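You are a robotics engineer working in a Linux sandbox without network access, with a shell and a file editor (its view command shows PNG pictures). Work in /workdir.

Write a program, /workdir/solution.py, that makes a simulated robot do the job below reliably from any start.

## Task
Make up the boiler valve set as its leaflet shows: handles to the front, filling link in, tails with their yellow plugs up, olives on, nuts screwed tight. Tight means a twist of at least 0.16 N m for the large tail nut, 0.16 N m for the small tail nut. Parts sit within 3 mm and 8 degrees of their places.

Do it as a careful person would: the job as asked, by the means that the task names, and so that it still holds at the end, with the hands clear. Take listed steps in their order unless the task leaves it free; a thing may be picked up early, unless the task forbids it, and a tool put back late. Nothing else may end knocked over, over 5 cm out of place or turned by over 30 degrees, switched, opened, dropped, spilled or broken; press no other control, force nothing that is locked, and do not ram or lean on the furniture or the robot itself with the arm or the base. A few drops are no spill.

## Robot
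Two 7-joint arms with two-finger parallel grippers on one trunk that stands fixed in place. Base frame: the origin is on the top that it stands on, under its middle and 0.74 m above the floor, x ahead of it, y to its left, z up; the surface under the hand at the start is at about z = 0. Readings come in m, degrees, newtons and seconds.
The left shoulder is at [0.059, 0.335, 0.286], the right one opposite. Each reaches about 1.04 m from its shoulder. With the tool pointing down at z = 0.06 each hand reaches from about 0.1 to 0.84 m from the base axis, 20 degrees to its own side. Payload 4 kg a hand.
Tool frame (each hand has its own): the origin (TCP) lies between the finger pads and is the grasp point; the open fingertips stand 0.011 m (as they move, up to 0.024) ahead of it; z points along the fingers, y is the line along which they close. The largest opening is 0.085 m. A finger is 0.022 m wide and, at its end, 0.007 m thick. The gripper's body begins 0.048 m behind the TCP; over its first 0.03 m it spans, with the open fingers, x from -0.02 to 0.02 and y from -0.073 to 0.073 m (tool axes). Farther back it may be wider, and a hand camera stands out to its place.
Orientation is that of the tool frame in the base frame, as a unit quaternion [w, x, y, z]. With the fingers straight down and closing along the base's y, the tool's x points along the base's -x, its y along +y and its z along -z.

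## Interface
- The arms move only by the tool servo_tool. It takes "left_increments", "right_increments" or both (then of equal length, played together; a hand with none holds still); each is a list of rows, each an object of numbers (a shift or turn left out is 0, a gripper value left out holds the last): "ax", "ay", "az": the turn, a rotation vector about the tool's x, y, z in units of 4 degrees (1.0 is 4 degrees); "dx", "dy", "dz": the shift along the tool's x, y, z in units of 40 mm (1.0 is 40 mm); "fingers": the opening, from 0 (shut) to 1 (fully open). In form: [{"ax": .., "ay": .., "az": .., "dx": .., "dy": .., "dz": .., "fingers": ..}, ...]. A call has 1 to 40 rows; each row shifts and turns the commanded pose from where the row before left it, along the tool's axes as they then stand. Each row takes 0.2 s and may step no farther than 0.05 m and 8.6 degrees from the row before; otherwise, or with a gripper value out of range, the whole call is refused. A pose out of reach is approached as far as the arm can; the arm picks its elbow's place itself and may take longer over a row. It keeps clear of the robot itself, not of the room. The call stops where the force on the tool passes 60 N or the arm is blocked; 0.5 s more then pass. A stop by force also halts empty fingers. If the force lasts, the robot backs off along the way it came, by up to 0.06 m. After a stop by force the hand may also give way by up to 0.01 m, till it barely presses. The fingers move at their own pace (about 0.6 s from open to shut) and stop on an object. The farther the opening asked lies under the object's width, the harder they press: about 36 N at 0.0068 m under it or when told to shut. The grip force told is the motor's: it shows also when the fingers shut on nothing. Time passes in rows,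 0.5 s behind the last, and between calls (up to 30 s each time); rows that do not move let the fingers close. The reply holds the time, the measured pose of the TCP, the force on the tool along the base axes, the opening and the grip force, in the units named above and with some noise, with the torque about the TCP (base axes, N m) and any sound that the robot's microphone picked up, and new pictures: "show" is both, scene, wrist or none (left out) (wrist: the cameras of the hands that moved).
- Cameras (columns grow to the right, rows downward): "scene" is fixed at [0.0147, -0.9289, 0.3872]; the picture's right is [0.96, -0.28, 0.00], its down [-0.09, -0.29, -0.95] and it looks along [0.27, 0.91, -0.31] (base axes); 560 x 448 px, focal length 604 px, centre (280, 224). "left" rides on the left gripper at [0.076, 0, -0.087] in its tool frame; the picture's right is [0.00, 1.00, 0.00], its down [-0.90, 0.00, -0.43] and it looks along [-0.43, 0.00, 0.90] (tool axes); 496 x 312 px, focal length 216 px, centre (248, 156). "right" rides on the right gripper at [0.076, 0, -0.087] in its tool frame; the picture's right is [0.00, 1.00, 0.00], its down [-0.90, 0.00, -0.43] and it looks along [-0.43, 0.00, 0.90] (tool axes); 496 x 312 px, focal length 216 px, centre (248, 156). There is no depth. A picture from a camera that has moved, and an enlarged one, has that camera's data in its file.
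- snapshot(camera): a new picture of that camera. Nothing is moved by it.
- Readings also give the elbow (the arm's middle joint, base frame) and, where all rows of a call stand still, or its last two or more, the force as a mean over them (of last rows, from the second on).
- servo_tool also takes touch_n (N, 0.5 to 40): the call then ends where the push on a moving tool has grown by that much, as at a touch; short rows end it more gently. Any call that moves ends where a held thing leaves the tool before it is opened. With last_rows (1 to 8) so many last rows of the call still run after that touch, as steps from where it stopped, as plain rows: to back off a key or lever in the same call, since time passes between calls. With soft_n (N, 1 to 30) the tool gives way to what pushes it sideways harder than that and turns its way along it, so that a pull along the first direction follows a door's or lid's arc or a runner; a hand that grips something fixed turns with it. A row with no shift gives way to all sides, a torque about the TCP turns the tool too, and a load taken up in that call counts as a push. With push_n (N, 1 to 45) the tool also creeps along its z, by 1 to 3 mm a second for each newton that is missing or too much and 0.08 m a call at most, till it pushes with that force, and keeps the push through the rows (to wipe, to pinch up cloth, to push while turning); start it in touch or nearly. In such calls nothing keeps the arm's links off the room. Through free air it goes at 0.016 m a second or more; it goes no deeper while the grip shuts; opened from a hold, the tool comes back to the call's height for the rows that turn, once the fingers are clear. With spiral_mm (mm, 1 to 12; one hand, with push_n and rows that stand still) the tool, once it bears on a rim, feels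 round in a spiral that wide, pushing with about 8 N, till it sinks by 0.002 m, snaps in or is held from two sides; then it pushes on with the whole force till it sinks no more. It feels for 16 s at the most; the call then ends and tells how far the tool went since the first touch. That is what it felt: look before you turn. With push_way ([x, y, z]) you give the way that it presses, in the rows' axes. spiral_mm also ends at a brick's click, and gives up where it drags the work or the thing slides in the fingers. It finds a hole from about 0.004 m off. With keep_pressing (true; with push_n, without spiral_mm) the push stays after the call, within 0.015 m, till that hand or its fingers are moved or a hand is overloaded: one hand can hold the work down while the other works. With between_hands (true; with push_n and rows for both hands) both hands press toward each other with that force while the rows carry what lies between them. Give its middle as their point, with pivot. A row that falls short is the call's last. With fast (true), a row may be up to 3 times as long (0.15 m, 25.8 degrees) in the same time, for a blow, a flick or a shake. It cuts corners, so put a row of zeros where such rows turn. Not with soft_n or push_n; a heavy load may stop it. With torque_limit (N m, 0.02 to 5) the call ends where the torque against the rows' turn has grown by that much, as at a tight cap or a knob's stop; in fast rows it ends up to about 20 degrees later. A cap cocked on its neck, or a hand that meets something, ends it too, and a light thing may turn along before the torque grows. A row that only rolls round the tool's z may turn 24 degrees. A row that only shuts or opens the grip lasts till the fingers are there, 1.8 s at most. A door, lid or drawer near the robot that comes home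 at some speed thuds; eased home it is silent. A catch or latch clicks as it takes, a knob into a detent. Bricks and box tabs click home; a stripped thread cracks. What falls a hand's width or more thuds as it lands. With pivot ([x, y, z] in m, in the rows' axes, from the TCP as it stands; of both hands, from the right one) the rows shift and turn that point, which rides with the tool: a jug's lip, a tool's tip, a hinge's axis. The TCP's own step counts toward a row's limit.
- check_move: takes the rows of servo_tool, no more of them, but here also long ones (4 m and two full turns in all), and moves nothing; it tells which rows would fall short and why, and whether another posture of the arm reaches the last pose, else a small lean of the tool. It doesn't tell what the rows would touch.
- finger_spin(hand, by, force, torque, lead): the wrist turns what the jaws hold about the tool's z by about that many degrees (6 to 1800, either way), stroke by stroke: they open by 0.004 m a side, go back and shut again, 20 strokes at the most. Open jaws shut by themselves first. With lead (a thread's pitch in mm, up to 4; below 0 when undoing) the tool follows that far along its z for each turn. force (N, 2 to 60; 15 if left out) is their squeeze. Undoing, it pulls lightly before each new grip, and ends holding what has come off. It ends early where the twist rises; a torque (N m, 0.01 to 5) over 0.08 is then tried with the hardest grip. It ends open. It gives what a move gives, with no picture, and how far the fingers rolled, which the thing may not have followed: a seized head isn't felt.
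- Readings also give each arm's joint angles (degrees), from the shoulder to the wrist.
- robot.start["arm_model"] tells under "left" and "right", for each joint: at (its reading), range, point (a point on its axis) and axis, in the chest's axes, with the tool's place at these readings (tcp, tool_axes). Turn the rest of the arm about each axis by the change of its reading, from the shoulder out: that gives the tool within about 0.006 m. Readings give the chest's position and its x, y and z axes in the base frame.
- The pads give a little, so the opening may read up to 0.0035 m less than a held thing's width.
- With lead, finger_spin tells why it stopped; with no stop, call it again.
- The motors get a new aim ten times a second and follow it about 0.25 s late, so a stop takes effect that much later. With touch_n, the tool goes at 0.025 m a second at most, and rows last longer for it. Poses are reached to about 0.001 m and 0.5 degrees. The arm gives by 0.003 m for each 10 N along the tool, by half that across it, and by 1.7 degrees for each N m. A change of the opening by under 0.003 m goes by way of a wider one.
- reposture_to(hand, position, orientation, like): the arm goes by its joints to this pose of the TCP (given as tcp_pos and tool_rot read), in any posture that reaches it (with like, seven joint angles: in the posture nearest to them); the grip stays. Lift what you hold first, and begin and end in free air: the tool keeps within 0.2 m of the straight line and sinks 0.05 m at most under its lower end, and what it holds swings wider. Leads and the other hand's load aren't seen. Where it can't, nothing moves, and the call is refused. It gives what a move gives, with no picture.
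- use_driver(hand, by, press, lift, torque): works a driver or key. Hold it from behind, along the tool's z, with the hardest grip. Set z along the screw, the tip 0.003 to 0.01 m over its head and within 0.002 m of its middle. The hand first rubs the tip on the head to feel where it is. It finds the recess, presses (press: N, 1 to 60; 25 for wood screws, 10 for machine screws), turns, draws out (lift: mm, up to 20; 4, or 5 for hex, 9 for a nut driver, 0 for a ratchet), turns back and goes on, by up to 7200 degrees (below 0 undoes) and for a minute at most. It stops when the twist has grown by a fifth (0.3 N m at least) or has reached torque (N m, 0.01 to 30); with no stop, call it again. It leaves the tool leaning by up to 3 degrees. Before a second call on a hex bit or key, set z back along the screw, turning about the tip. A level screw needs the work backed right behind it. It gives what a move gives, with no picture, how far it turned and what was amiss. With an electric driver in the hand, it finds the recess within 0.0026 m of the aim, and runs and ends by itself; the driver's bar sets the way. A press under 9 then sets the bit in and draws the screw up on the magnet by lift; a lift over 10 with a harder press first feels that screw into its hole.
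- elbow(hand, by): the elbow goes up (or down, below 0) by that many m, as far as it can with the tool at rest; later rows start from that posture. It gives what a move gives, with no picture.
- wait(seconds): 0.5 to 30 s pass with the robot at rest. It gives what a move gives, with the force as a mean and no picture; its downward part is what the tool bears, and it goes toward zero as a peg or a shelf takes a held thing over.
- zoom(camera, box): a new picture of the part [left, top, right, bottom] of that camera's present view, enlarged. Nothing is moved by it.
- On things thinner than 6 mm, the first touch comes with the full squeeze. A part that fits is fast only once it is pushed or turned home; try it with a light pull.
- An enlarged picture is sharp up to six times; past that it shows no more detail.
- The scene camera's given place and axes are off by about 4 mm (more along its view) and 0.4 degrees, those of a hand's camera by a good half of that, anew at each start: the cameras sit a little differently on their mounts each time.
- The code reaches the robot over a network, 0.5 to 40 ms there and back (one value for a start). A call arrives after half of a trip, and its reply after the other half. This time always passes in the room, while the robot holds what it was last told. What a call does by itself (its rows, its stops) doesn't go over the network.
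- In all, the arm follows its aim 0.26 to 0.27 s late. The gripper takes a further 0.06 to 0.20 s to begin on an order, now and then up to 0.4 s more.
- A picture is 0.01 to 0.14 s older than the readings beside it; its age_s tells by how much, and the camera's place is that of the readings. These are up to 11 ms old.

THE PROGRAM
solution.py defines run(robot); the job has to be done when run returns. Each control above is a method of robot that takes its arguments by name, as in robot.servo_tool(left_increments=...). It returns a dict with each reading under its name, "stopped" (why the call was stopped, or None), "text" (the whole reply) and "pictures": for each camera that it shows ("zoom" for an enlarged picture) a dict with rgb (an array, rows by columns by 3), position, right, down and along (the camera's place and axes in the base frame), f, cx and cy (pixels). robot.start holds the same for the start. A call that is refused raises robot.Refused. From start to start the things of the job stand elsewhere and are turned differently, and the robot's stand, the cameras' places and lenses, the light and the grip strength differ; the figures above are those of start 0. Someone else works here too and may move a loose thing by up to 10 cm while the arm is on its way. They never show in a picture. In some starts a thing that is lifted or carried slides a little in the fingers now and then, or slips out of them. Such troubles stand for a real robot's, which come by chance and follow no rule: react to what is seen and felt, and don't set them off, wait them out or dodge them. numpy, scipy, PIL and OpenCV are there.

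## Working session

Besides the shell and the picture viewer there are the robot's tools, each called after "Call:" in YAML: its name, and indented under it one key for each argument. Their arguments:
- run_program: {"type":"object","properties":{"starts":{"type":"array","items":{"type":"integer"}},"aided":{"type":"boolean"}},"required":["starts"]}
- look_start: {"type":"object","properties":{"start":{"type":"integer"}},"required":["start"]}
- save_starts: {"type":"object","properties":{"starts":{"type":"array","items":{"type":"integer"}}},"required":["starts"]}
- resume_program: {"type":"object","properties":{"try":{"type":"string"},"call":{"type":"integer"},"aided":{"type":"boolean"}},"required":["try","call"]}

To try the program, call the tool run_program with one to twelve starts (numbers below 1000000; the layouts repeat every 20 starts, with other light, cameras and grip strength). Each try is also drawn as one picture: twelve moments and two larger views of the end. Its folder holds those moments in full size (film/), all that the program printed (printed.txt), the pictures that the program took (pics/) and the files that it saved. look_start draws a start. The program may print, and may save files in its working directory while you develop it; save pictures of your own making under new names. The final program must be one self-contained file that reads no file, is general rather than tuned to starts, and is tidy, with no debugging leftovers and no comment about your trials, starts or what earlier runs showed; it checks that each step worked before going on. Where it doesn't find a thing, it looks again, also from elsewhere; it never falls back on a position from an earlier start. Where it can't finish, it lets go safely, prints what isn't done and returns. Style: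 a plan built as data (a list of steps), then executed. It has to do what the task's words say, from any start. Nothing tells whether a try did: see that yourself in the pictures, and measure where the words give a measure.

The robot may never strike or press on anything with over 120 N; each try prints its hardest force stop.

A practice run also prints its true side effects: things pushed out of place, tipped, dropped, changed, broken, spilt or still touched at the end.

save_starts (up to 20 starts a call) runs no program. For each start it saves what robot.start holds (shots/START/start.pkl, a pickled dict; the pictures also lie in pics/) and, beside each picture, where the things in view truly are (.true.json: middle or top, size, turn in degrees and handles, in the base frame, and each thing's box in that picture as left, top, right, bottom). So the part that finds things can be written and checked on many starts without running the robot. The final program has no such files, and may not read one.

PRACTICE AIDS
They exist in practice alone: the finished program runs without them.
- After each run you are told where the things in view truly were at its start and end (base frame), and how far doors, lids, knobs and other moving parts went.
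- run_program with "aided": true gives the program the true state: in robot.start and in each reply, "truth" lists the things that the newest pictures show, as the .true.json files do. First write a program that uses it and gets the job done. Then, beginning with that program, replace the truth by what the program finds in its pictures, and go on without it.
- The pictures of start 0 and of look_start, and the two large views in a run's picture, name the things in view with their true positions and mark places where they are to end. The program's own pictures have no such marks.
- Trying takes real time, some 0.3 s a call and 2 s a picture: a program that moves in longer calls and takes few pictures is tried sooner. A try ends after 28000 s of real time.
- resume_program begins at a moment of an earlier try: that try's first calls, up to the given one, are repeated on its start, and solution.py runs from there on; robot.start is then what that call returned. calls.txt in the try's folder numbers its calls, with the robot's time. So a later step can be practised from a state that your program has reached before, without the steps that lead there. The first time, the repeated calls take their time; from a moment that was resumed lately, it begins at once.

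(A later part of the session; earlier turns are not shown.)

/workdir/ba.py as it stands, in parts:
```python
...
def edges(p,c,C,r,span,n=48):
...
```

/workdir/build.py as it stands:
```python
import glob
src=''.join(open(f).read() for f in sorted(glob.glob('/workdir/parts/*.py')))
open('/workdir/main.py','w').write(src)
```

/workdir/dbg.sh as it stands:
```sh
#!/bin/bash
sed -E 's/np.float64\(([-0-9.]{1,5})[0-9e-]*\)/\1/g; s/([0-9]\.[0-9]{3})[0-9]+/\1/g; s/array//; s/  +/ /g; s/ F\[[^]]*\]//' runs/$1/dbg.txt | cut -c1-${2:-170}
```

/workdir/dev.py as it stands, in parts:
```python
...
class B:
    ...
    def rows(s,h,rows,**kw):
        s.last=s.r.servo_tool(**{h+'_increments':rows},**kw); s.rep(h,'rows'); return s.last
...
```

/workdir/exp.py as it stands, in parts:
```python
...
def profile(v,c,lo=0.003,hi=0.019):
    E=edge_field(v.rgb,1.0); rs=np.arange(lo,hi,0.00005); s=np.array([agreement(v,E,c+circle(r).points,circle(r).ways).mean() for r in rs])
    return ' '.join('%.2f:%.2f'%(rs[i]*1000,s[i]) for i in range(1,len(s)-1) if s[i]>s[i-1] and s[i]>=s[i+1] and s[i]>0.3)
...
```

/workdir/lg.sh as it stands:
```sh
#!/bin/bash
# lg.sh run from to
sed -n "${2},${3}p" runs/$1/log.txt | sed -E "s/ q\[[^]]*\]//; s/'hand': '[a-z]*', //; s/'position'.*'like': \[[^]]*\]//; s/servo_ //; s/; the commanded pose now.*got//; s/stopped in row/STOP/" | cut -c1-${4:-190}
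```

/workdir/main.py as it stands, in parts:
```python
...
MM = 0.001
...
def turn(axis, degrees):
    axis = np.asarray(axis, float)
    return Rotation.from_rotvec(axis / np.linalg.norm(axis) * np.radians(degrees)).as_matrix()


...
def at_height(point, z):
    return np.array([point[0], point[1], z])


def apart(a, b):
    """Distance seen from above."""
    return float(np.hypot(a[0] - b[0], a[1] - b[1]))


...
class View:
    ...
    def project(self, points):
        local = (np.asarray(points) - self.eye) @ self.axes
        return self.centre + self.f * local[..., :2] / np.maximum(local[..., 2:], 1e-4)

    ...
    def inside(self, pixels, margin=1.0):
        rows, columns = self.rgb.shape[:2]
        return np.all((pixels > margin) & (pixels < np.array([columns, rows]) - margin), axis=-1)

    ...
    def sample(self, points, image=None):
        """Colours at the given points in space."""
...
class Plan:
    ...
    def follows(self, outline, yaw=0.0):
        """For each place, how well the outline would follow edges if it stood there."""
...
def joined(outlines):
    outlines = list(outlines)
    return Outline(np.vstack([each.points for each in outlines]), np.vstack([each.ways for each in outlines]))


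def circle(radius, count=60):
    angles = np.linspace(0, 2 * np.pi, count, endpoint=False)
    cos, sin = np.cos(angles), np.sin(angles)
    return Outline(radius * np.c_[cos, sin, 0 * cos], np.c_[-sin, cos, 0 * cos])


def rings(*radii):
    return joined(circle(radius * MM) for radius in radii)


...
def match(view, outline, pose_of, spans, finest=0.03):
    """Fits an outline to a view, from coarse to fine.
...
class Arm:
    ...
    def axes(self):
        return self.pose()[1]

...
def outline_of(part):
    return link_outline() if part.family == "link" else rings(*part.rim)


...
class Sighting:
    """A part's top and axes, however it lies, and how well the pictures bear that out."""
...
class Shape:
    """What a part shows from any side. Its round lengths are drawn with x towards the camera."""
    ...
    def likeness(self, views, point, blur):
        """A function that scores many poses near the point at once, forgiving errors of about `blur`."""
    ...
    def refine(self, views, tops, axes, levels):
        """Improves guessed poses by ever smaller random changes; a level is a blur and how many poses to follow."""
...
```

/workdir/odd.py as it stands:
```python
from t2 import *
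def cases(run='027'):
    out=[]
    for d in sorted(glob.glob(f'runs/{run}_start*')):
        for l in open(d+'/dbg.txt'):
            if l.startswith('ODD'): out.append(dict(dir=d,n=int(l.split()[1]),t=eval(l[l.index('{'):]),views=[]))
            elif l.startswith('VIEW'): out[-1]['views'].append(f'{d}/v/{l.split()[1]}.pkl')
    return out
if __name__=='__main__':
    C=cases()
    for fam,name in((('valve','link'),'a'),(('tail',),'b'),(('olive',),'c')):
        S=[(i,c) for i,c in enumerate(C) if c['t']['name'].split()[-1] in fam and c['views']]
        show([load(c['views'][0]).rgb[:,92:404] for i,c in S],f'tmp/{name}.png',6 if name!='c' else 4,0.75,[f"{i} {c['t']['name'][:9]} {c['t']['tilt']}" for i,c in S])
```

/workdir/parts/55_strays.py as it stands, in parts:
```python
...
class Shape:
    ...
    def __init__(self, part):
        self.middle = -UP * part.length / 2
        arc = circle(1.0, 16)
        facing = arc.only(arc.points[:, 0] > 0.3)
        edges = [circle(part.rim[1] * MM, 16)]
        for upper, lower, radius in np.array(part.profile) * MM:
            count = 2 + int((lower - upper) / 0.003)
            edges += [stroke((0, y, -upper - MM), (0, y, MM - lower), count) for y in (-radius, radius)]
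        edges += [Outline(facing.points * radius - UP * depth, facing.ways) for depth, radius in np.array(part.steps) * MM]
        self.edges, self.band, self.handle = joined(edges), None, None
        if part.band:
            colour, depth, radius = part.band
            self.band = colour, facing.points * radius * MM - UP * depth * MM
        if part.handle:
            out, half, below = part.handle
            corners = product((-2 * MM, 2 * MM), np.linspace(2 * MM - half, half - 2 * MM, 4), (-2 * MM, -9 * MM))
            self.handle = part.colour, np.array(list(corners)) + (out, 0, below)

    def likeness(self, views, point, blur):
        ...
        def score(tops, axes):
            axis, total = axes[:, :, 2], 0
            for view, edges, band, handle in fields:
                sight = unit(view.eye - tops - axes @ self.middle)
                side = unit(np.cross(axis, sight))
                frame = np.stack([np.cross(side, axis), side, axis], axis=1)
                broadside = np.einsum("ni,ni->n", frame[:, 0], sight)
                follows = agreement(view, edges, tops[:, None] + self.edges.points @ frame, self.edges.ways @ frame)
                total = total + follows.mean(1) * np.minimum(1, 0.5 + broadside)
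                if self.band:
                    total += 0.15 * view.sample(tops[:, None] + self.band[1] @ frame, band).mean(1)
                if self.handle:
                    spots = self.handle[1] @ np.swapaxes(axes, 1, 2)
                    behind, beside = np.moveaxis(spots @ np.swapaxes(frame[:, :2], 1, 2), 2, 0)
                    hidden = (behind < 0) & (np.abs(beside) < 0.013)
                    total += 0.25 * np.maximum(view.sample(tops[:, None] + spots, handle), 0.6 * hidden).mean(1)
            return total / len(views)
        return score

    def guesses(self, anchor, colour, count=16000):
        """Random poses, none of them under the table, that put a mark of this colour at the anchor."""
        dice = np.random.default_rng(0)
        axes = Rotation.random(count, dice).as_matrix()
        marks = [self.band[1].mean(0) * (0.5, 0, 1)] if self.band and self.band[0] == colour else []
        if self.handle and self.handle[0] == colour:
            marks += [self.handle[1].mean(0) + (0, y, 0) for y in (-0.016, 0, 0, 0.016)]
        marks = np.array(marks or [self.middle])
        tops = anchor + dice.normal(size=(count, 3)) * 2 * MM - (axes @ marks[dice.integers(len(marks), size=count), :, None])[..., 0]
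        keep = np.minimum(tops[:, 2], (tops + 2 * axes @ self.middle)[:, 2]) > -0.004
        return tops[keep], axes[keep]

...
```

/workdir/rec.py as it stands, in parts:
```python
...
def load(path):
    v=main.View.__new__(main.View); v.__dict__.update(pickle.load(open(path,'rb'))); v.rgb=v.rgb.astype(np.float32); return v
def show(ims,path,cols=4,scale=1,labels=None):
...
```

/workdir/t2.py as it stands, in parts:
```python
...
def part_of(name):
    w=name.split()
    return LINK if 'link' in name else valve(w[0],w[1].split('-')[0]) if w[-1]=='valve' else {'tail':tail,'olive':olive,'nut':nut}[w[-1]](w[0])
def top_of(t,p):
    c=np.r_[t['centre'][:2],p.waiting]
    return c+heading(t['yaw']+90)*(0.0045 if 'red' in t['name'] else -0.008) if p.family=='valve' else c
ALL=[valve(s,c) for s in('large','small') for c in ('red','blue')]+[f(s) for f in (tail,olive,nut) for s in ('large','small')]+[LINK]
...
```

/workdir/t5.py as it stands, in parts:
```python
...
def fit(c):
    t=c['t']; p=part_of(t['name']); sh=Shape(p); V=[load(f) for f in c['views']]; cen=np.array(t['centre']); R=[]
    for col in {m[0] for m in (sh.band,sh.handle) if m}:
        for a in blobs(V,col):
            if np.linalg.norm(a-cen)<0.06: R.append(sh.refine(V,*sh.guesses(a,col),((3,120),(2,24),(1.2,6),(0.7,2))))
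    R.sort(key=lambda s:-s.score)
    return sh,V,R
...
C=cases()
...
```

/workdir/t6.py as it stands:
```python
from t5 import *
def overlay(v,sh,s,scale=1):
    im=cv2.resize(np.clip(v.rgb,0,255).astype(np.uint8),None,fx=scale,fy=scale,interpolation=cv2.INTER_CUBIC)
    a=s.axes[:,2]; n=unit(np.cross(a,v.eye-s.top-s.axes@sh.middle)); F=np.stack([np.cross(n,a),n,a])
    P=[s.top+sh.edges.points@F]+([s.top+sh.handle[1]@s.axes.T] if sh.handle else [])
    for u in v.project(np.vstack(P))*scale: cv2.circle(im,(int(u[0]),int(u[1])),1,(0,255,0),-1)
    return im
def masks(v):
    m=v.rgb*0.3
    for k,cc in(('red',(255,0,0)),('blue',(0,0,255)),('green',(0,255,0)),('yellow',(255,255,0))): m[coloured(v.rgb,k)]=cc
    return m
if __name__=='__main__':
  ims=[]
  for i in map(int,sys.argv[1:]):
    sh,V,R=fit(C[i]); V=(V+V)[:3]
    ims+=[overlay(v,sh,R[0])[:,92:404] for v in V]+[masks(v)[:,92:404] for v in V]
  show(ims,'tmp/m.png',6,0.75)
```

View /workdir/tmp/m.png

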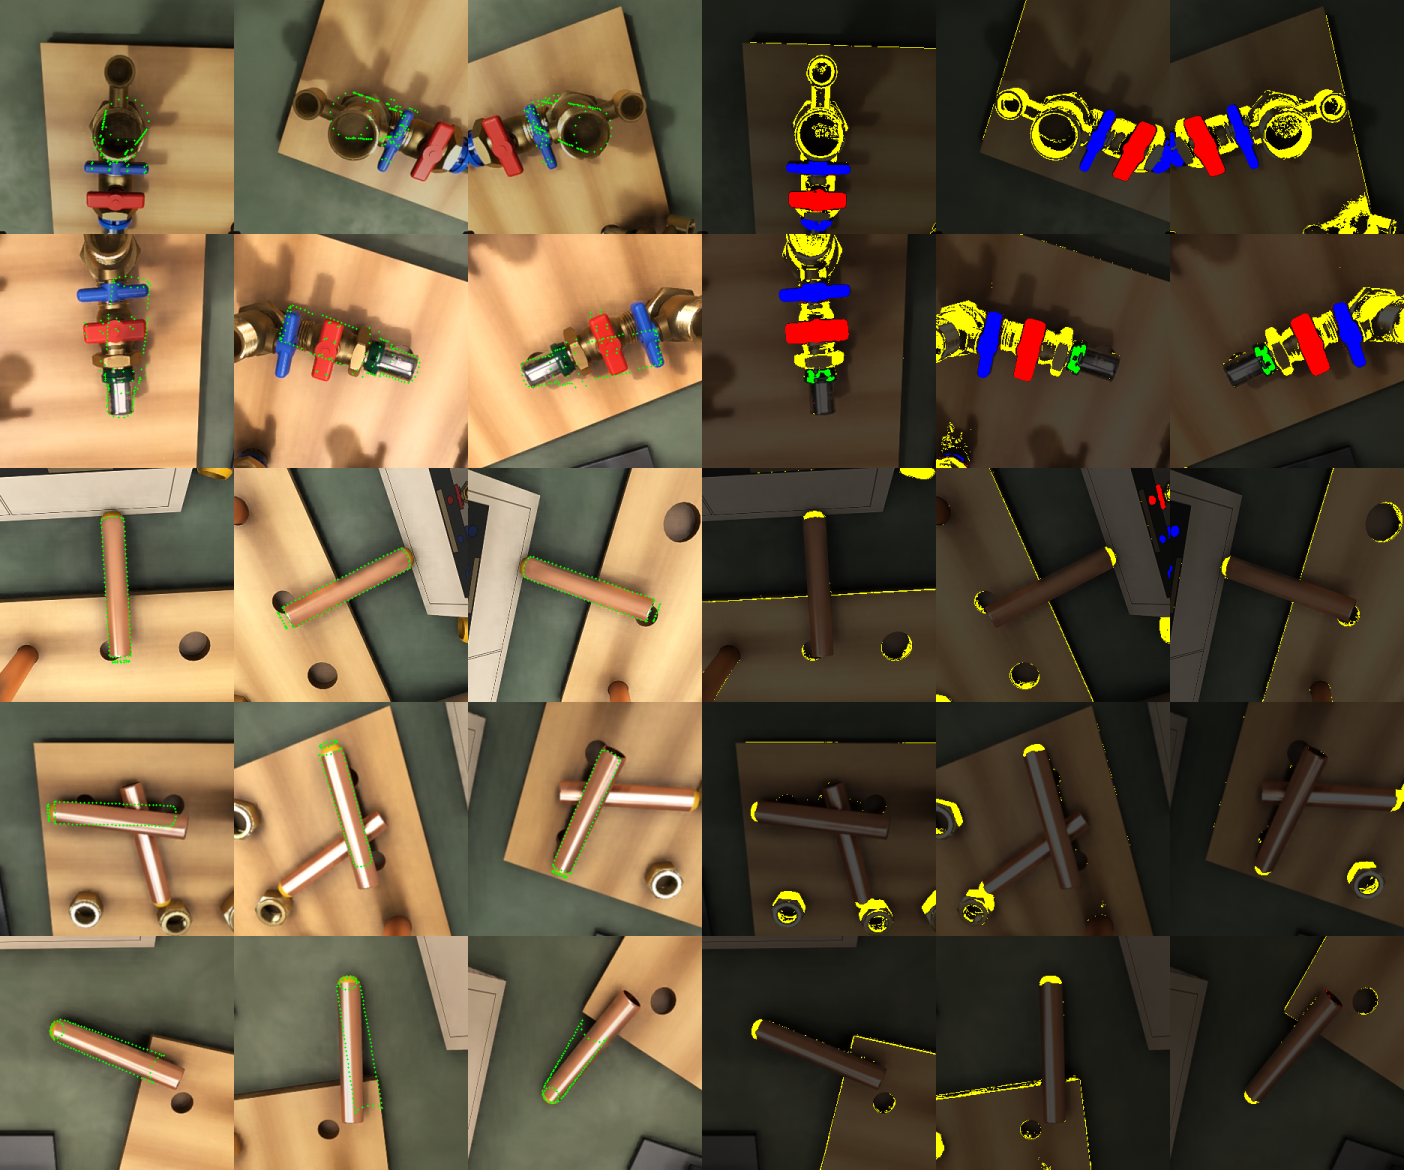

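```bash
cd /workdir; export OMP_NUM_THREADS=1 OPENBLAS_NUM_THREADS=1; python3 - <<'E'
from t2 import *
for s in (10,11,12,13,14,15,16,17,18,19,24,27):
    Y=[];B=[]
    for f in sorted(glob.glob(f'runs/026_start{s}/v/*r.pkl'))[:60]:
        v=load(f)
        if v.f<300: continue
        for t in v.truth:
            if t['name'].split()[-1] not in('tail','nut') or t['centre'][2]>0.06 or t['tilt']>1: continue
            p=part_of(t['name']); c=top_of(t,p)
            if abs(t['foot_top_z'][1]-p.waiting)>0.002 or apart(c,v.tcp)<0.02 or apart(c,v.tcp)>0.04: continue
            P=c+(rings(1,2,3).points if p.family=='tail' else circle(p.width/2).points-UP*0.005)
            if v.inside(v.project(P)).all():
                (Y if p.family=='tail' else B).append(cv2.cvtColor(np.clip(v.sample(P[None]),0,255),cv2.COLOR_RGB2HSV)[0])
    print(s,*[np.percentile(np.vstack(X),[5,50,95],axis=0).T.round(2).tolist() if X else None for X in (Y,)],'|',np.percentile(np.vstack(B)[:,1],[50,90]) if B else None)
E
```

```text
10 [[32.58, 37.27, 40.79], [0.71, 0.75, 0.79], [131.17, 209.19, 238.73]] | None
11 [[32.06, 37.85, 41.77], [0.68, 0.73, 0.79], [129.25, 185.89, 229.01]] | [0.49 0.68]
12 [[36.0, 37.9, 38.81], [0.66, 0.72, 0.76], [92.86, 140.93, 177.38]] | [0.47 0.66]
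13 [[35.21, 36.05, 37.72], [0.75, 0.78, 0.83], [71.35, 136.84, 153.93]] | [0.49 0.66]
14 [[35.44, 38.39, 40.61], [0.67, 0.74, 0.78], [117.17, 172.76, 211.21]] | [0.54 0.66]
15 [[35.22, 38.06, 41.19], [0.7, 0.76, 0.82], [88.51, 143.47, 192.99]] | [0.55 0.72]
16 [[29.26, 32.14, 34.7], [0.76, 0.81, 0.84], [139.27, 194.69, 233.02]] | [0.6  0.77]
17 [[30.79, 32.77, 34.69], [0.75, 0.79, 0.83], [98.88, 170.17, 210.24]] | [0.61 0.81]
18 [[32.23, 34.62, 37.17], [0.73, 0.79, 0.87], [117.28, 159.1, 200.21]] | [0.59 0.73]
19 [[32.25, 34.06, 35.89], [0.73, 0.78, 0.82], [95.82, 155.47, 201.37]] | [0.58 0.78]
24 [[32.91, 37.25, 39.94], [0.67, 0.72, 0.74], [120.59, 184.89, 215.97]] | [0.52 0.66]
27 [[31.32, 35.73, 38.37], [0.71, 0.75, 0.77], [106.07, 179.77, 220.13]] | [0.54 0.77]
```

```bash
cd /workdir; export OMP_NUM_THREADS=1 OPENBLAS_NUM_THREADS=1; python3 - <<'E'
p='/workdir/parts/55_strays.py'; s=open(p).read()
s=s.replace('''total = total + follows.mean(1) * np.minimum(1, 0.5 + broadside)''','''flanks = follows[:, self.flank].mean(1) * np.minimum(1, 2.5 * broadside)
                total = total + 0.65 * flanks + 0.35 * follows[:, ~self.flank].mean(1)''')
s=s.replace('''            return total / len(views)
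''','''            lowest = np.minimum(tops[:, 2], tops[:, 2] + 2 * self.middle[2] * axis[:, 2]) - self.radius * np.hypot(*axis[:, :2].T)
            return total / len(views) + 30 * np.minimum(0, lowest + 0.003)
''')
s=s.replace('''        self.edges, self.band, self.handle = joined(edges), None, None
''','''        self.edges, self.band, self.handle = joined(edges), None, None
        self.flank, self.radius = np.abs(self.edges.ways[:, 2]) > 0.5, part.profile[-1][2] * MM
''')
s=s.replace("count=16000","count=12000")
open(p,'w').write(s)
E
python3 build.py; sed -i 's/((3,120),(2,24),(1.2,6),(0.7,2))/((1.8,60),(1.3,12),(0.9,4),(0.6,2))/; s/if np.linalg.norm(a-cen)<0.06:/if np.linalg.norm(a-cen)<0.055 and len(R)<8:/' t5.py; time python3 t5.py valve tail | cut -c1-130
```

```text
0 large red valve 86 4s | *0.67/92 *0.67/92 0.49/168 err [-1.6 -0.4 -6. ]
1 small red valve 68 4s | *0.71/71 *0.71/71 *0.71/72 err [-0.1  0.1  0.4]
2 small blue valve 50 3s | *0.55/51 *0.54/52 err [-0.7 -0.2  0.1]
3 large blue valve 9 1s | 0.44/32
4 large tail 42 7s | *0.73/42 *0.48/136 0.46/82 0.38/100 0.36/69 0.36/141 err [-0.4  0.2 -0.1]
5 small tail 90 7s | *0.54/93 0.43/89 0.32/177 0.31/68 0.31/69 0.29/73 err [1.2 2.  0.1]
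6 large tail 9 8s | 0.69/42 0.65/45 0.37/70 0.37/104 0.33/43 0.31/145
7 small red valve 96 2s | *0.57/102 *0.54/98 err [ 0.4  0.5 -1.8]
8 small blue valve 7 1s | 0.43/32
9 small tail 45 6s | *0.77/44 *0.77/45 *0.47/140 0.39/135 0.35/141 *0.34/137 err [ 0.6 -0.3  0. ]
11 small tail 8 4s | 0.76/45 0.66/43 0.33/138 0.23/133
12 small blue valve 121 2s | *0.73/120 *0.73/119 err [-0.5 -0.5 -1.3]
13 large blue valve 43 1s | *0.66/44 err [-0.6  0.2 -2.5]
14 large tail 103 4s | *0.64/101 *0.43/77 0.37/90 0.37/91 err [ 0.1  0.2 -0.7]
15 small tail 108 5s | *0.66/107 *0.54/73 0.33/98 0.28/47 0.27/155 0.24/85 err [-0.5  0.2  0.2]
17 large tail 90 1s | *0.68/91 err [-0.3 -0.3 -0.1]
18 large tail 90 2s | *0.66/89 0.40/92 err [ 0.2 -0.2  0.1]
19 small tail 90 0s | 
20 small tail 105 1s | *0.58/99 err [-0.7 -1.  -3.9]
21 large tail 11 3s | *0.64/11 0.26/163 0.24/119 err [-0.7 -0.3  0.4]
22 small red valve 96 3s | *0.54/103 *0.53/98 err [ 0.5  0.3 -2.4]
23 small blue valve 7 1s | 0.44/31
24 large blue valve 43 1s | *0.68/44 err [ 0.3 -0.6 -1.2]
25 large tail 42 6s | *0.75/42 *0.74/43 *0.49/141 0.38/139 0.37/89 0.37/143 err [-0.4  0.2 -0.2]
27 small tail 45 7s | *0.82/44 *0.82/44 *0.51/38 0.45/129 0.44/136 0.38/123 err [-0.1 -0.3 -0. ]
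28 small tail 8 7s | 0.66/43 0.47/69 0.45/134 0.44/136 0.33/138 0.31/139
29 large tail 9 7s | 0.71/42 0.71/42 0.71/43 0.71/43 0.37/81 0.36/73
30 small blue valve 47 2s | 0.41/54 0.32/141
31 large blue valve 46 1s | *0.67/47 err [ 0.6 -0.9 -0.5]
33 large tail 90 5s | *0.67/89 *0.55/91 0.41/103 0.36/75 0.33/92 0.31/103 err [-0.1 -0.5 -0.9]
34 small tail 104 2s | *0.65/104 0.38/101 err [-0.1 -0.3 -0.1]
36 large tail 109 2s | *0.58/109 0.29/83 0.26/157 err [-0.4  0.2  0.4]
37 large tail 90 0s | 
39 small tail 109 2s | *0.58/109 *0.46/77 err [ 0.3 -0.3  1. ]
40 large tail 105 1s | *0.59/105 err [-0.6 -0.7  0.2]
42 small blue valve 119 2s | *0.72/119 *0.72/118 err [ 0.5 -0.  -0.5]
43 large tail 107 3s | *0.60/107 0.39/92 0.39/92 0.31/73 err [ 0.1 -0.3 -0. ]
45 small tail 106 6s | *0.61/105 *0.48/73 *0.46/77 *0.46/78 0.38/43 *0.35/88 err [-0.3 -0.  -1.1]
real	1m4.020s
user	1m56.123s
sys	0m6.284s
```

```bash
cd /workdir; export OMP_NUM_THREADS=1 OPENBLAS_NUM_THREADS=1; cat > tmp/ov.py <<'E'
import sys; sys.path.insert(0,'/workdir')
from t6 import *
ims=[]
for i,sg in((0,1),(1,-1),(22,1),(30,1),(8,1),(13,1)):
    c=C[i]; t=c['t']; p=part_of(t['name']); sh=Shape(p)
    R=turn(UP,t['yaw']+90)@turn((0,1,0),sg*t['tilt'])
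    top=np.array(t['centre'])+R@np.array([0.0045 if 'red' in t['name'] else -0.008,0,0.0435])
    V=[load(f) for f in c['views']]; s=Sighting(top,R,0)
    f=sh.refine(V,top[None],R[None],((0.6,1),(0.4,1)))
    print(i,t['size'],t['tilt'],'%.2f'%sh.likeness(V,top,0.0006)(top[None],R[None])[0],'%.2f %.1f'%(f.score,f.tilt),R.T@(f.top-top)*1000)
    for v in V[1:3]:
        u=(v.project(np.array(t['centre']))*2).astype(int); ims.append(overlay(v,sh,s,2)[max(0,u[1]-170):u[1]+170,u[0]-170:u[0]+170])
show(ims,'tmp/m.png',4)
E
python3 tmp/ov.py
```

```text
0 [0.041, 0.044, 0.087] 86 0.58 0.66 88.9 [ 3.44 -0.36 -0.62]
1 [0.038, 0.04, 0.087] 68 0.66 0.70 70.7 [-1.86 -0.13  0.48]
22 [0.038, 0.04, 0.087] 96 0.42 0.54 98.2 [ 3.8  -0.36  0.46]
30 [0.038, 0.067, 0.087] 47 0.48 0.51 48.3 [ 0.1  -0.06  0.16]
8 [0.038, 0.067, 0.087] 7 0.35 0.44 7.8 [ 0.22 -1.78  0.94]
13 [0.041, 0.069, 0.087] 43 0.64 0.66 44.1 [ 1.76  0.45 -1.72]
```

View /workdir/tmp/m.png

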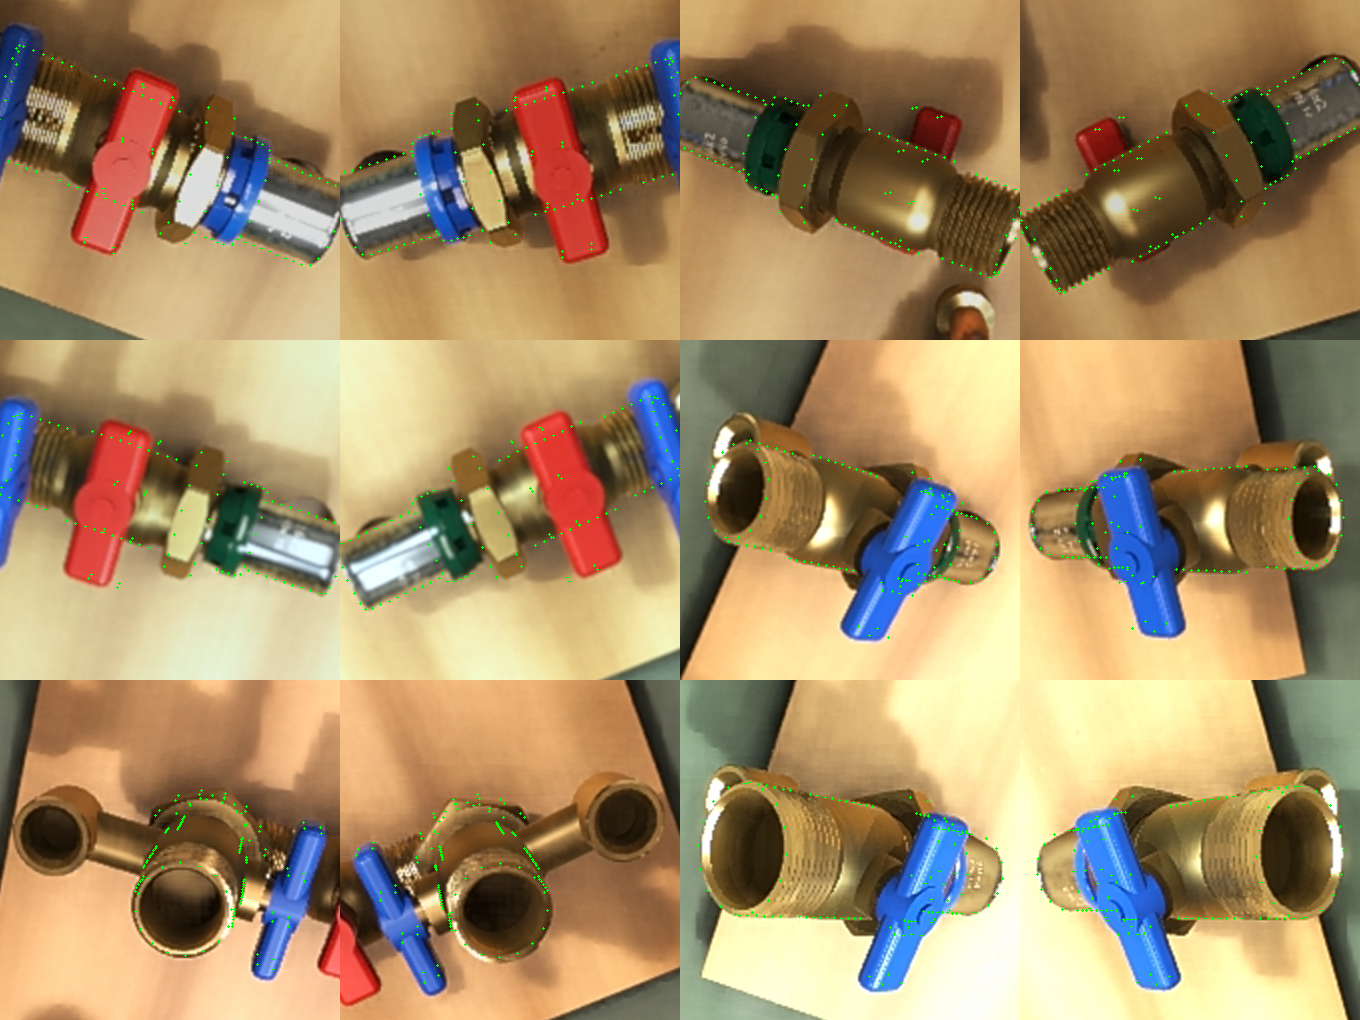

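```bash
cd /workdir; export OMP_NUM_THREADS=1 OPENBLAS_NUM_THREADS=1; python3 - <<'E'
p='/workdir/parts/55_strays.py'; s=open(p).read()
s=s.replace("edges = [circle(part.rim[1] * MM, 16)]","edges = [circle(radius * MM, 14) for radius in part.rim]")
s=s.replace('''                flanks = follows[:, self.flank].mean(1) * np.minimum(1, 2.5 * broadside)
                total = total + 0.65 * flanks + 0.35 * follows[:, ~self.flank].mean(1)''','''                weights = np.where(self.flank, broadside[:, None], 1.0)
                weights[:, :28] = np.clip(0.4 + 2 * np.einsum("ni,ni->n", axis, sight), 0.1, 1)[:, None]
                total = total + (follows * weights).sum(1) / weights.sum(1)''')
s=s.replace("np.linspace(2 * MM - half, half - 2 * MM, 4), (-2 * MM, -9 * MM))","np.linspace(3 * MM - half, half - 3 * MM, 4), (-2.5 * MM, -8.5 * MM))").replace("product((-2 * MM, 2 * MM),","product((-MM, MM),")
open(p,'w').write(s)
E
python3 build.py; time python3 t5.py valve tail | cut -c1-110; cat > t7.py <<'E'
from t6 import *
ims=[]
for i,c in enumerate(C):
    t=c['t']
    if 'olive' not in t['name']: continue
    p=part_of(t['name']); sh=Shape(p); V=[load(f) for f in c['views']]; cen=np.array(t['centre']); t0=time.time()
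    s=sh.refine(V,*sh.guesses(cen+[0.002,-0.001,0.003],''),((1.2,60),(0.8,12),(0.5,4),(0.3,2)))
    print(i,p.name,t['tilt'],'%.2f %.1f'%(s.score,s.tilt),(s.top+s.axes@sh.middle-cen)*1000,'%.0fs'%(time.time()-t0))
E
python3 t7.py
```

```text
0 large red valve 86 5s | *0.70/92 *0.69/92 0.53/167 err [-1.5 -0.5 -5.6]
1 small red valve 68 4s | *0.72/71 *0.72/71 *0.72/72 err [-0.1 -0.1  0.5]
2 small blue valve 50 3s | *0.64/51 *0.64/51 err [-0.7 -0.3 -0.2]
3 large blue valve 9 1s | *0.65/9 err [ 1.  -0.6  2.5]
4 large tail 42 9s | *0.50/138 0.45/104 0.39/150 0.39/126 0.38/117 0.37/144 err [ 0.3 -0.9  4. ]
5 small tail 90 9s | *0.56/91 *0.52/90 *0.50/106 0.47/89 0.44/127 0.39/179 err [1.1 1.9 0.3]
6 large tail 9 10s | 0.70/42 0.42/112 0.41/112 0.40/104 0.38/110 0.34/166
7 small red valve 96 3s | *0.60/102 *0.60/102 err [-0.1  0.4 -3.2]
8 small blue valve 7 2s | *0.59/13 err [-2.5 -2.5 -2.3]
9 small tail 45 7s | *0.77/45 *0.77/45 0.45/136 *0.44/148 0.36/146 *0.35/120 err [ 0.5 -0.4 -0.4]
11 small tail 8 5s | 0.73/44 0.61/43 0.34/138 0.25/133
12 small blue valve 121 3s | *0.76/119 *0.76/119 err [-0.4 -0.4 -1.2]
13 large blue valve 43 1s | *0.78/43 err [-0.2  0.3 -1. ]
14 large tail 103 5s | *0.67/102 *0.45/86 *0.39/70 0.37/88 err [-0.   0.2 -0.3]
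15 small tail 108 6s | *0.70/108 *0.54/74 0.34/91 0.30/81 0.29/140 0.27/70 err [-0.6  0.2  0.2]
17 large tail 90 1s | *0.72/91 err [-0.3 -0.4 -0.1]
18 large tail 90 2s | *0.69/89 0.42/89 err [ 0.2 -0.1  0.2]
19 small tail 90 0s | 
20 small tail 105 1s | *0.65/105 err [-0.4 -0.3 -1.1]
21 large tail 11 4s | *0.72/11 0.21/108 0.20/98 err [-0.9 -0.1  0.7]
22 small red valve 96 3s | *0.58/101 *0.57/107 err [ 0.6  0.2 -1.4]
23 small blue valve 7 2s | *0.62/11 err [-3.1 -2.6 -1.6]
24 large blue valve 43 2s | *0.78/44 err [ 0.2 -0.6 -0.8]
25 large tail 42 8s | *0.75/42 *0.51/143 *0.46/145 0.42/134 0.40/143 0.38/88 err [-0.5  0.3 -0.4]
27 small tail 45 9s | *0.81/44 *0.81/44 0.51/129 0.50/134 0.43/119 0.43/123 err [-0.  -0.4 -0. ]
28 small tail 8 9s | 0.61/43 0.42/138 0.40/114 0.38/154 0.36/133 0.33/135
29 large tail 9 9s | 0.73/42 0.72/42 0.44/112 0.42/104 0.41/133 0.40/141
30 small blue valve 47 3s | *0.65/48 *0.64/48 err [-0.5 -0.1 -0. ]
31 large blue valve 46 2s | *0.78/47 err [ 0.7 -0.7 -0.2]
33 large tail 90 7s | *0.72/91 0.55/102 0.44/99 0.37/105 0.36/107 0.36/115 err [-0.1 -0.5 -0.5]
34 small tail 104 2s | *0.67/104 0.41/100 err [-0.  -0.3  0.1]
36 large tail 109 3s | *0.60/110 0.32/80 0.27/80 err [-0.5  0.1  0.6]
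37 large tail 90 0s | 
39 small tail 109 2s | *0.61/109 *0.47/77 err [ 0.3 -0.3  0.9]
40 large tail 105 1s | *0.62/105 err [-0.6 -0.7  0.3]
42 small blue valve 119 3s | *0.75/117 *0.75/117 err [ 0.4  0.2 -1.6]
43 large tail 107 4s | *0.63/107 0.41/96 0.41/97 0.33/78 err [ 0.1 -0.3  0.1]
45 small tail 106 9s | *0.62/105 *0.49/88 *0.49/89 *0.48/79 *0.43/67 *0.36/93 err [ 0.4 -0.2 -1.7]
10 small olive 34 0.59 167.9 [-0.63  0.48 -3.93] 1s
16 small olive 180 0.67 3.6 [-0.47 -0.22 -1.09] 1s
26 large olive 44 0.65 46.9 [-0.35  0.09  0.47] 0s
35 small olive 90 0.30 154.3 [-0.69  0.33 -0.01] 1s
38 large olive 13 0.70 157.1 [-0.01  0.62 -1.55] 0s
41 large olive 25 0.66 30.4 [0.31 0.14 0.26] 1s
44 large olive 180 0.68 3.0 [-0.46 -0.16 -1.58] 1s
real	1m23.576s
user	2m21.855s
sys	0m13.752s
```

```bash
cd /workdir
export OMP_NUM_THREADS=1 OPENBLAS_NUM_THREADS=1; ./dbg.sh 026_start11 | grep -E "olive" | head -12; n=$(./dbg.sh 026_start11 | grep -E "olive hover" | head -1 | sed -E 's/#([0-9]+).*/\1/'); ./lg.sh 026_start11 $((n-2)) $((n+8)) 150; n=$(./dbg.sh 026_start11 | grep -E "olive gripped" | head -1 | sed -E 's/#([0-9]+).*/\1/'); ./lg.sh 026_start11 $((n-2)) $((n+5)) 150
```

```text
#292 t354 large olive gripped w24.9 err[-0.2 -0.4 -0. ] yaw-95.0 tilt0
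#295 t357 large olive eased w24.9 
#296 t358 large olive raised w24.9 
#297 t360 large olive lifted w24.9 
#300 t364 large olive target w24.9 (([285.73, 180.05, 181. ]), -0.11, 0.669) err[ 2. 0. -1.1] yaw-95.0 tilt0
#307 t370 large olive hover w24.9 (0.002, 0.535) err[2.4 0.1 1.9] yaw-95.0 tilt0
#310 t372 large olive down w24.9 74.419
#311 t373 large olive down w24.9 73.419
#312 t375 large olive down w24.9 67.119
#312 TROUBLE the large olive does not go home
#335 t402 large olive gripped w24.7 err[ 0.4 -0. 0. ] yaw-94.0 tilt0
#338 t406 large olive eased w24.7 
#305 367.7 r n2  p[290.8, 179.4, 211.2] F[0.3, -0.3, -0.3] T[-0.04, 0.01, -0.04] w24.9 g30.4 J[52, 48, -10, 56, -12, 88, -57]  
#306 368.7 r n2  p[290.7, 179.3, 211.1] F[0.9, -0.8, 0.1] T[0.02, -0.03, 0.01] w24.9 g29.6 J[52, 48, -10, 56, -12, 88, -57]  
#307 369.6 r n1  p[292.0, 179.9, 209.4] F[-0.9, 0.4, -0.4] T[-0.02, -0.01, -0.02] w24.9 g29.8 J[52, 48, -10, 56, -12, 88, -57]  
#308 370.3 r n1  p[292.0, 179.8, 209.4] F[-0.2, 0.4, -0.8] T[0.03, 0.05, 0.01] w24.9 g29.4 J[52, 48, -10, 56, -12, 88, -57]  
#309 zoom {'camera': 'right', 'box': [115, 109, 377, 273]}
#310 372.1 r n29 {'touch_n': 7} p[292.9, 181.3, 201.0] F[-0.4, 0.5, 0.8] T[0.0, -0.02, -0.01] w24.9 g29.6 J[52, 49, -10, 56, -12, 87, -57] STOP 6 (rig
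#311 373.4 r n26 {'touch_n': 7} p[292.3, 181.2, 200.0] F[-0.4, -0.1, -0.6] T[0.06, -0.01, -0.05] w24.9 g30.2 J[52, 49, -10, 56, -12, 87, -57] STOP 4 (
#312 375.0 r n26 {'touch_n': 7} p[293.4, 181.5, 193.7] F[0.8, -0.5, 1.0] T[-0.01, -0.05, 0.01] w24.9 g29.9 J[51, 49, -10, 57, -12, 86, -56] STOP 5 (ri
#313 376.6 r n5  p[292.9, 181.5, 193.7] F[0.7, 0.7, -0.5] T[0.04, -0.05, 0.0] w24.9 g29.2 J[52, 49, -10, 56, -12, 87, -57]  
#314 377.3 r n1 {'show': 'wrist'} p[292.9, 181.4, 193.8] F[1.2, -0.4, 0.9] T[0.01, -0.07, -0.02] w24.9 g30.0 J[52, 49, -10, 56, -12, 87, -57]  
#315 378.3 r n1  p[292.2, 181.3, 194.1] F[-0.8, 0.1, -0.2] T[-0.01, 0.02, 0.01] w34.8 g0.1 J[52, 49, -10, 56, -12, 87, -57]  
#290 351.6 r n1  p[210.8, -270.6, 47.0] F[0.4, 0.3, 0.3] T[-0.01, -0.01, -0.01] w36.2 g0.1 J[12, 32, 0, 139, -8, 31, -4]  
#291 352.4 r n1  p[209.7, -270.6, 45.9] F[-0.1, -0.3, 0.3] T[0.02, 0.03, 0.02] w36.2 g0.0 J[12, 32, 0, 139, -9, 31, -4]  
#292 353.7 r n1  p[208.6, -270.6, 46.0] F[0.5, 0.9, 0.4] T[0.02, 0.03, -0.05] w24.9 g29.9 J[12, 32, -1, 139, -9, 31, -4]  
#293 354.5 r n1  p[208.6, -270.6, 46.0] F[0.3, 0.5, 0.2] T[-0.01, -0.04, 0.0] w24.9 g29.6 J[12, 32, -1, 139, -9, 31, -4]  
#294 zoom {'camera': 'right', 'box': [115, 109, 377, 273]}
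#295 356.9 r n9  p[208.6, -271.9, 50.7] F[-0.2, 0.5, -0.8] T[0.01, 0.02, 0.03] w24.9 g29.9 J[12, 31, 0, 139, -8, 32, -4]  
#296 358.1 r n3 {'touch_n': 3.5} p[207.0, -271.9, 64.1] F[1.1, 0.0, 0.0] T[-0.01, 0.0, 0.0] w24.9 g30.1 J[12, 28, 0, 139, -8, 35, -5]  
#297 360.2 r n8  p[205.8, -274.1, 214.0] F[-0.3, -0.1, -0.3] T[0.01, 0.03, 0.02] w24.9 g29.3 J[12, 4, 1, 127, -5, 71, -10]  
```

```bash
cd /workdir; export OMP_NUM_THREADS=1 OPENBLAS_NUM_THREADS=1; cat > t8.py <<'E'
from t2 import *
import re,sys
fam=sys.argv[1]; ims=[]; rows=[]
for d in sorted(glob.glob('runs/026_start*')):
    fs=sorted(glob.glob(d+'/v/*.pkl')); N=[int(f[-9:-5]) for f in fs]; g=None
    for l in open(d+'/dbg.txt'):
        m=re.match(r'#(\d+) t\d+ (.*) (gripped|hover) ',l)
        if not m or m[2].split()[-1]!=fam: continue
        p=[q for q in ALL if q.name==m[2]][0]; v=load(fs[[i for i,n in enumerate(N) if n>int(m[1])][0]])
        T=[t for t in v.truth if t['name'].split()[-1]==fam and part_of(t['name'])==p]
        if not T: continue
        t=min(T,key=lambda t:np.linalg.norm(t['centre']-v.tcp)); c=at_height(top_of(t,p),t['foot_top_z'][1])
        if np.linalg.norm(c-v.tcp)>0.04: continue
        x=v.tool[:,0]*(1,1,0); x/=np.linalg.norm(x)
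        b,s=match(v,outline_of(p),lambda r:(c+r[:,:1]*MM*x+r[:,1:]*MM*UP,np.eye(3)[None]),[3,5])
        loc=v.tool.T@(c-v.tcp)*1000
        if m[3]=='gripped': g=(b,loc,v)
        elif g: rows.append((p.name,*g[0],*b,*(b-g[0]),*(loc-g[1])[[0,2]],s,t['tilt'])); ims+=[g[2].rgb[60:260,140:360],v.rgb[60:260,140:360]]
for r in rows[:24]: print(r[0][:5],' '.join('%5.1f'%x for x in r[1:-2]),'%.2f'%r[-2],r[-1])
A=np.array([r[1:] for r in rows]); print('mean',A.mean(0),'\nstd',A.std(0))
show(ims[:24],'tmp/m.png',6)
E
python3 t8.py olive
```

```text
large  -3.6  -1.9   1.5   0.8   5.1   2.7  -0.7   1.3 0.57 1
small  -3.2  -1.1   2.2   1.7   5.4   2.8  -0.1  -0.0 0.59 1
small  -3.6  -2.5   2.3   0.6   5.9   3.2   0.0   0.0 0.59 1
large  -3.6  -1.8   3.1   1.1   6.7   2.9   0.1   0.3 0.52 1
large  -2.8  -1.8  -0.2  -0.5   2.6   1.3   2.6  -0.6 0.56 0
large  -0.6  -0.1  -0.4  -0.6   0.2  -0.4   1.9   0.4 0.56 1
small  -3.6  -4.8  -3.2  -3.9   0.3   0.8   0.2   0.3 0.73 3
small  -0.7  -0.3  -2.1  -2.1  -1.4  -1.8  -0.4  -0.3 0.60 0
large  -3.2  -3.3   0.2   1.1   3.5   4.4   1.3   0.8 0.65 1
small  -3.6  -2.5   3.2   2.6   6.7   5.1   0.1  -0.0 0.64 1
small  -3.5  -2.2  -1.6  -1.6   1.8   0.6  -0.1  -0.4 0.66 0
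large  -3.0  -3.5   1.2   0.8   4.2   4.4   0.5   0.2 0.70 1
large  -2.0  -1.8  -2.4  -3.1  -0.4  -1.3   0.8   0.5 0.64 1
small   1.1   1.3   0.7   0.8  -0.3  -0.5  -0.0   0.0 0.70 0
large  -3.1  -2.6  -0.7  -1.2   2.4   1.5   0.3   1.3 0.64 0
large  -3.1  -3.6  -1.0  -2.1   2.0   1.5   0.5   0.4 0.57 1
small  -2.6  -1.4   1.5   0.4   4.1   1.9  -0.7  -0.5 0.70 1
small  -1.0  -0.5  -1.9  -1.4  -0.9  -0.9  -0.2   0.1 0.55 0
large  -2.6  -2.8   1.4   1.1   4.0   3.9   0.5   0.7 0.69 2
large  -3.5  -2.5  -1.3  -1.8   2.1   0.7   1.1  -0.2 0.65 0
small  -1.9  -0.6   1.2   0.7   3.1   1.2  -0.4  -0.6 0.66 0
small  -0.5  -0.2   0.6  -0.1   1.1   0.1  -0.1  -0.4 0.75 1
large  -2.3  -1.6   1.8   0.4   4.1   2.0   1.0  -0.5 0.64 3
large  -3.5  -2.6  -0.2  -0.2   3.3   2.4   0.7   0.4 0.54 1
mean [-2.63 -1.91  0.52  0.11  3.14  2.02  0.56  0.01  0.62  0.72] 
std [1.06 1.15 1.6  1.36 1.98 1.54 0.91 0.59 0.07 0.82]
```

View /workdir/tmp/m.png

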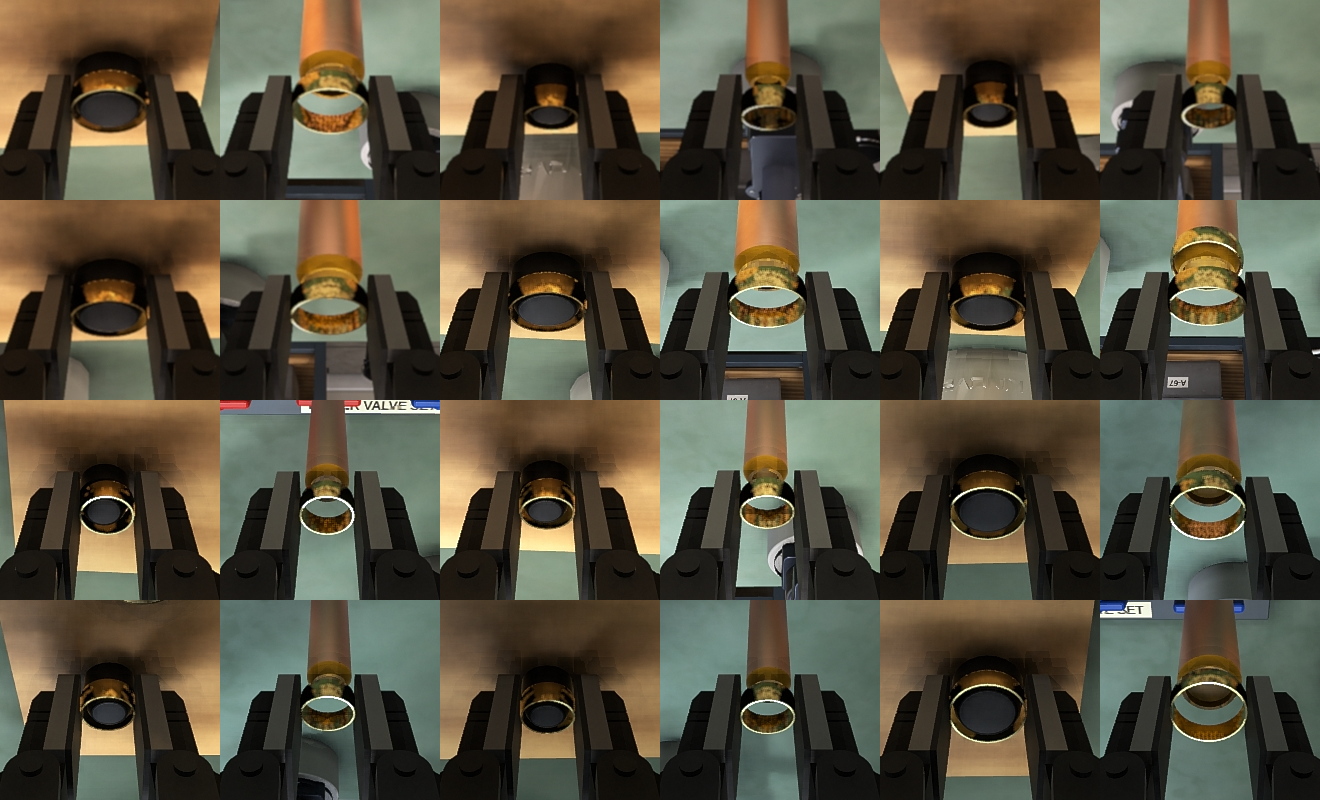

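```bash
cd /workdir; export OMP_NUM_THREADS=1; python3 - <<'E'
import pickle,glob
seen=set()
for f in sorted(glob.glob('runs/02[67]_start*/v/00[0-3]*.pkl')):
    d=pickle.load(open(f,'rb'))
    for t in d['truth'] or []:
        if t['name'].split()[-1] not in('valve','tail','olive','nut','link') and (f[:17],t['name']) not in seen and sum(s[1]==t['name'] for s in seen)<5:
            seen.add((f[:17],t['name'])); print(f[5:16],*t.values())
E
for s in 10 13 14 24; do grep -E "torque_limit.*stopped" runs/026_start$s/log.txt | sed -E "s/.*(T\[[^]]*\]) (w[0-9.]+) (g[0-9.]+).*stopped in row ([0-9]+)[^:]*:(.{70}).*/\1 \2 \3 \4 \5/"; done; ./dbg.sh 026_start14 | grep stroke | head -8; sed -n 1,3p runs/026_start14/calls.txt
```

```text
026_start10 valve set leaflet [0.57, -0.022, 0.133] [0.42, 0.193, 0.265] -90.0 0 [0.0, 0.265]
026_start10 valve jig [0.285, -0.02, 0.028] [0.29, 0.14, 0.056] -90.0 0 [0.0, 0.056]
026_start10 valve board [0.31, 0.271, 0.009] [0.23, 0.27, 0.017] -84.0 0 [0.0, 0.017]
026_start11 valve set leaflet [0.559, 0.103, 0.133] [0.42, 0.193, 0.265] -89.0 0 [0.0, 0.265]
026_start11 valve jig [0.285, 0.08, 0.028] [0.29, 0.14, 0.056] -90.0 0 [0.0, 0.056]
026_start11 valve board [0.299, 0.368, 0.009] [0.23, 0.27, 0.017] -88.0 0 [0.0, 0.017]
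026_start16 valve jig [0.335, -0.07, 0.028] [0.29, 0.14, 0.056] -90.0 0 [0.0, 0.056]
026_start16 valve board [0.355, 0.263, 0.009] [0.23, 0.27, 0.017] -98.0 0 [0.0, 0.017]
026_start18 valve jig [0.335, 0.08, 0.028] [0.29, 0.14, 0.056] -90.0 0 [0.0, 0.056]
026_start18 valve set leaflet [0.62, 0.08, 0.133] [0.42, 0.193, 0.265] -90.0 0 [0.0, 0.265]
026_start18 valve board [0.364, 0.37, 0.009] [0.23, 0.27, 0.017] -87.0 0 [0.0, 0.017]
026_start18 blue t-shirt [0.52, -0.595, 0.03] [[0.362, -0.627, 0.008], [0.623, -0.738, 0.017], [0.648, -0.448, 0.011], [0.377, -0.528, 0.011]] 0.079 [[0.605, -0.736, 0.006], [0.595, -0.57, 0.014], [0.553, -0.696, 0.061], [0.593, -0.678, 0.011]] 0.18 [0.627, -0.437, 0.022]
026_start19 valve set leaflet [0.533, -0.089, 0.133] [0.42, 0.193, 0.265] -85.0 0 [0.0, 0.265]
026_start19 valve jig [0.285, -0.02, 0.028] [0.29, 0.14, 0.056] -90.0 0 [0.0, 0.056]
026_start19 valve board [0.307, 0.294, 0.009] [0.23, 0.27, 0.017] -96.0 0 [0.0, 0.017]
027_start5/ valve set leaflet [0.619, 0.022, 0.133] [0.42, 0.193, 0.265] -88.0 0 [0.0, 0.265]
027_start5/ blue t-shirt [0.52, -0.695, 0.03] [[0.362, -0.727, 0.008], [0.623, -0.838, 0.017], [0.648, -0.548, 0.011], [0.377, -0.628, 0.011]] 0.079 [[0.605, -0.836, 0.006], [0.595, -0.67, 0.014], [0.553, -0.796, 0.061], [0.593, -0.778, 0.011]] 0.18 [0.627, -0.537, 0.022]
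T[0.01, 0.01, 0.02] w30.1 g28.2 20  the torque grew by the amount asked; the commanded pose is now the me
T[0.02, 0.0, 0.01] w22.5 g29.3 34  the torque grew by the amount asked; the commanded pose is now the me
T[0.01, 0.02, 0.02] w22.5 g29.5 35  the torque grew by the amount asked; the commanded pose is now the me
T[-0.02, 0.01, -0.02] w30.2 g28.7 19  the torque grew by the amount asked; the commanded pose is now the me
T[0.03, -0.02, -0.05] w30.1 g41.6 19  the torque grew by the amount asked; the commanded pose is now the me
T[-0.02, 0.04, 0.01] w23.0 g41.9 26  the torque grew by the amount asked; the commanded pose is now the me
T[-0.01, 0.0, 0.0] w30.1 g41.7 19  the torque grew by the amount asked; the commanded pose is now the me
T[-0.02, -0.03, -0.01] w30.3 g29.2 20  the torque grew by the amount asked; the commanded pose is now the me
T[0.0, -0.06, 0.02] w22.5 g29.3 25  the torque grew by the amount asked; the commanded pose is now the me
T[-0.02, -0.02, 0.03] w22.3 g28.6 26  the torque grew by the amount asked; the commanded pose is now the me
T[0.01, 0.0, 0.01] w31.0 g28.4 20  the torque grew by the amount asked; the commanded pose is now the me
T[-0.01, 0.0, 0.02] w31.3 g36.8 19  the torque grew by the amount asked; the commanded pose is now the me
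T[0.01, 0.03, -0.02] w23.1 g37.0 25  the torque grew by the amount asked; the commanded pose is now the me
T[0.03, -0.02, 0.02] w23.0 g36.8 25  the torque grew by the amount asked; the commanded pose is now the me
T[0.01, -0.02, 0.02] w31.2 g37.4 19  the torque grew by the amount asked; the commanded pose is now the me
#526 t650 large nut stroke w31.9 (240, (0.031, 0.134, 1.8), 0.133, '')
#537 t666 large nut stroke w32.2 (479, (0.032, 0.133, 1.0), 0.132, '')
#545 t680 large nut stroke w32.0 (719, (0.032, 0.133, 0.4), 0.133, '')
#552 t693 large nut stroke w32.0 (959, (0.032, 0.133, 2.8), 0.133, '')
#559 t705 large nut stroke w32.0 (1199, (0.032, 0.133, 1.6), 0.133, '')
#567 t717 large nut stroke w31.4 (1380, (0.031, 0.133, 2.2), 0.133, '')
#580 t734 large nut stroke w30.3 (1435, (0.030, 0.133, 5.5), 0.133, 'stopped in row 20 (right hand): the torque grew by the amount asked; t')
#655 t825 small nut stroke w23.5 (240, (0.023, 0.133, 1.6), 0.133, '')
1 0.8 s servo_tool
2 7.0 s reposture_to
3 7.9 s servo_tool
```

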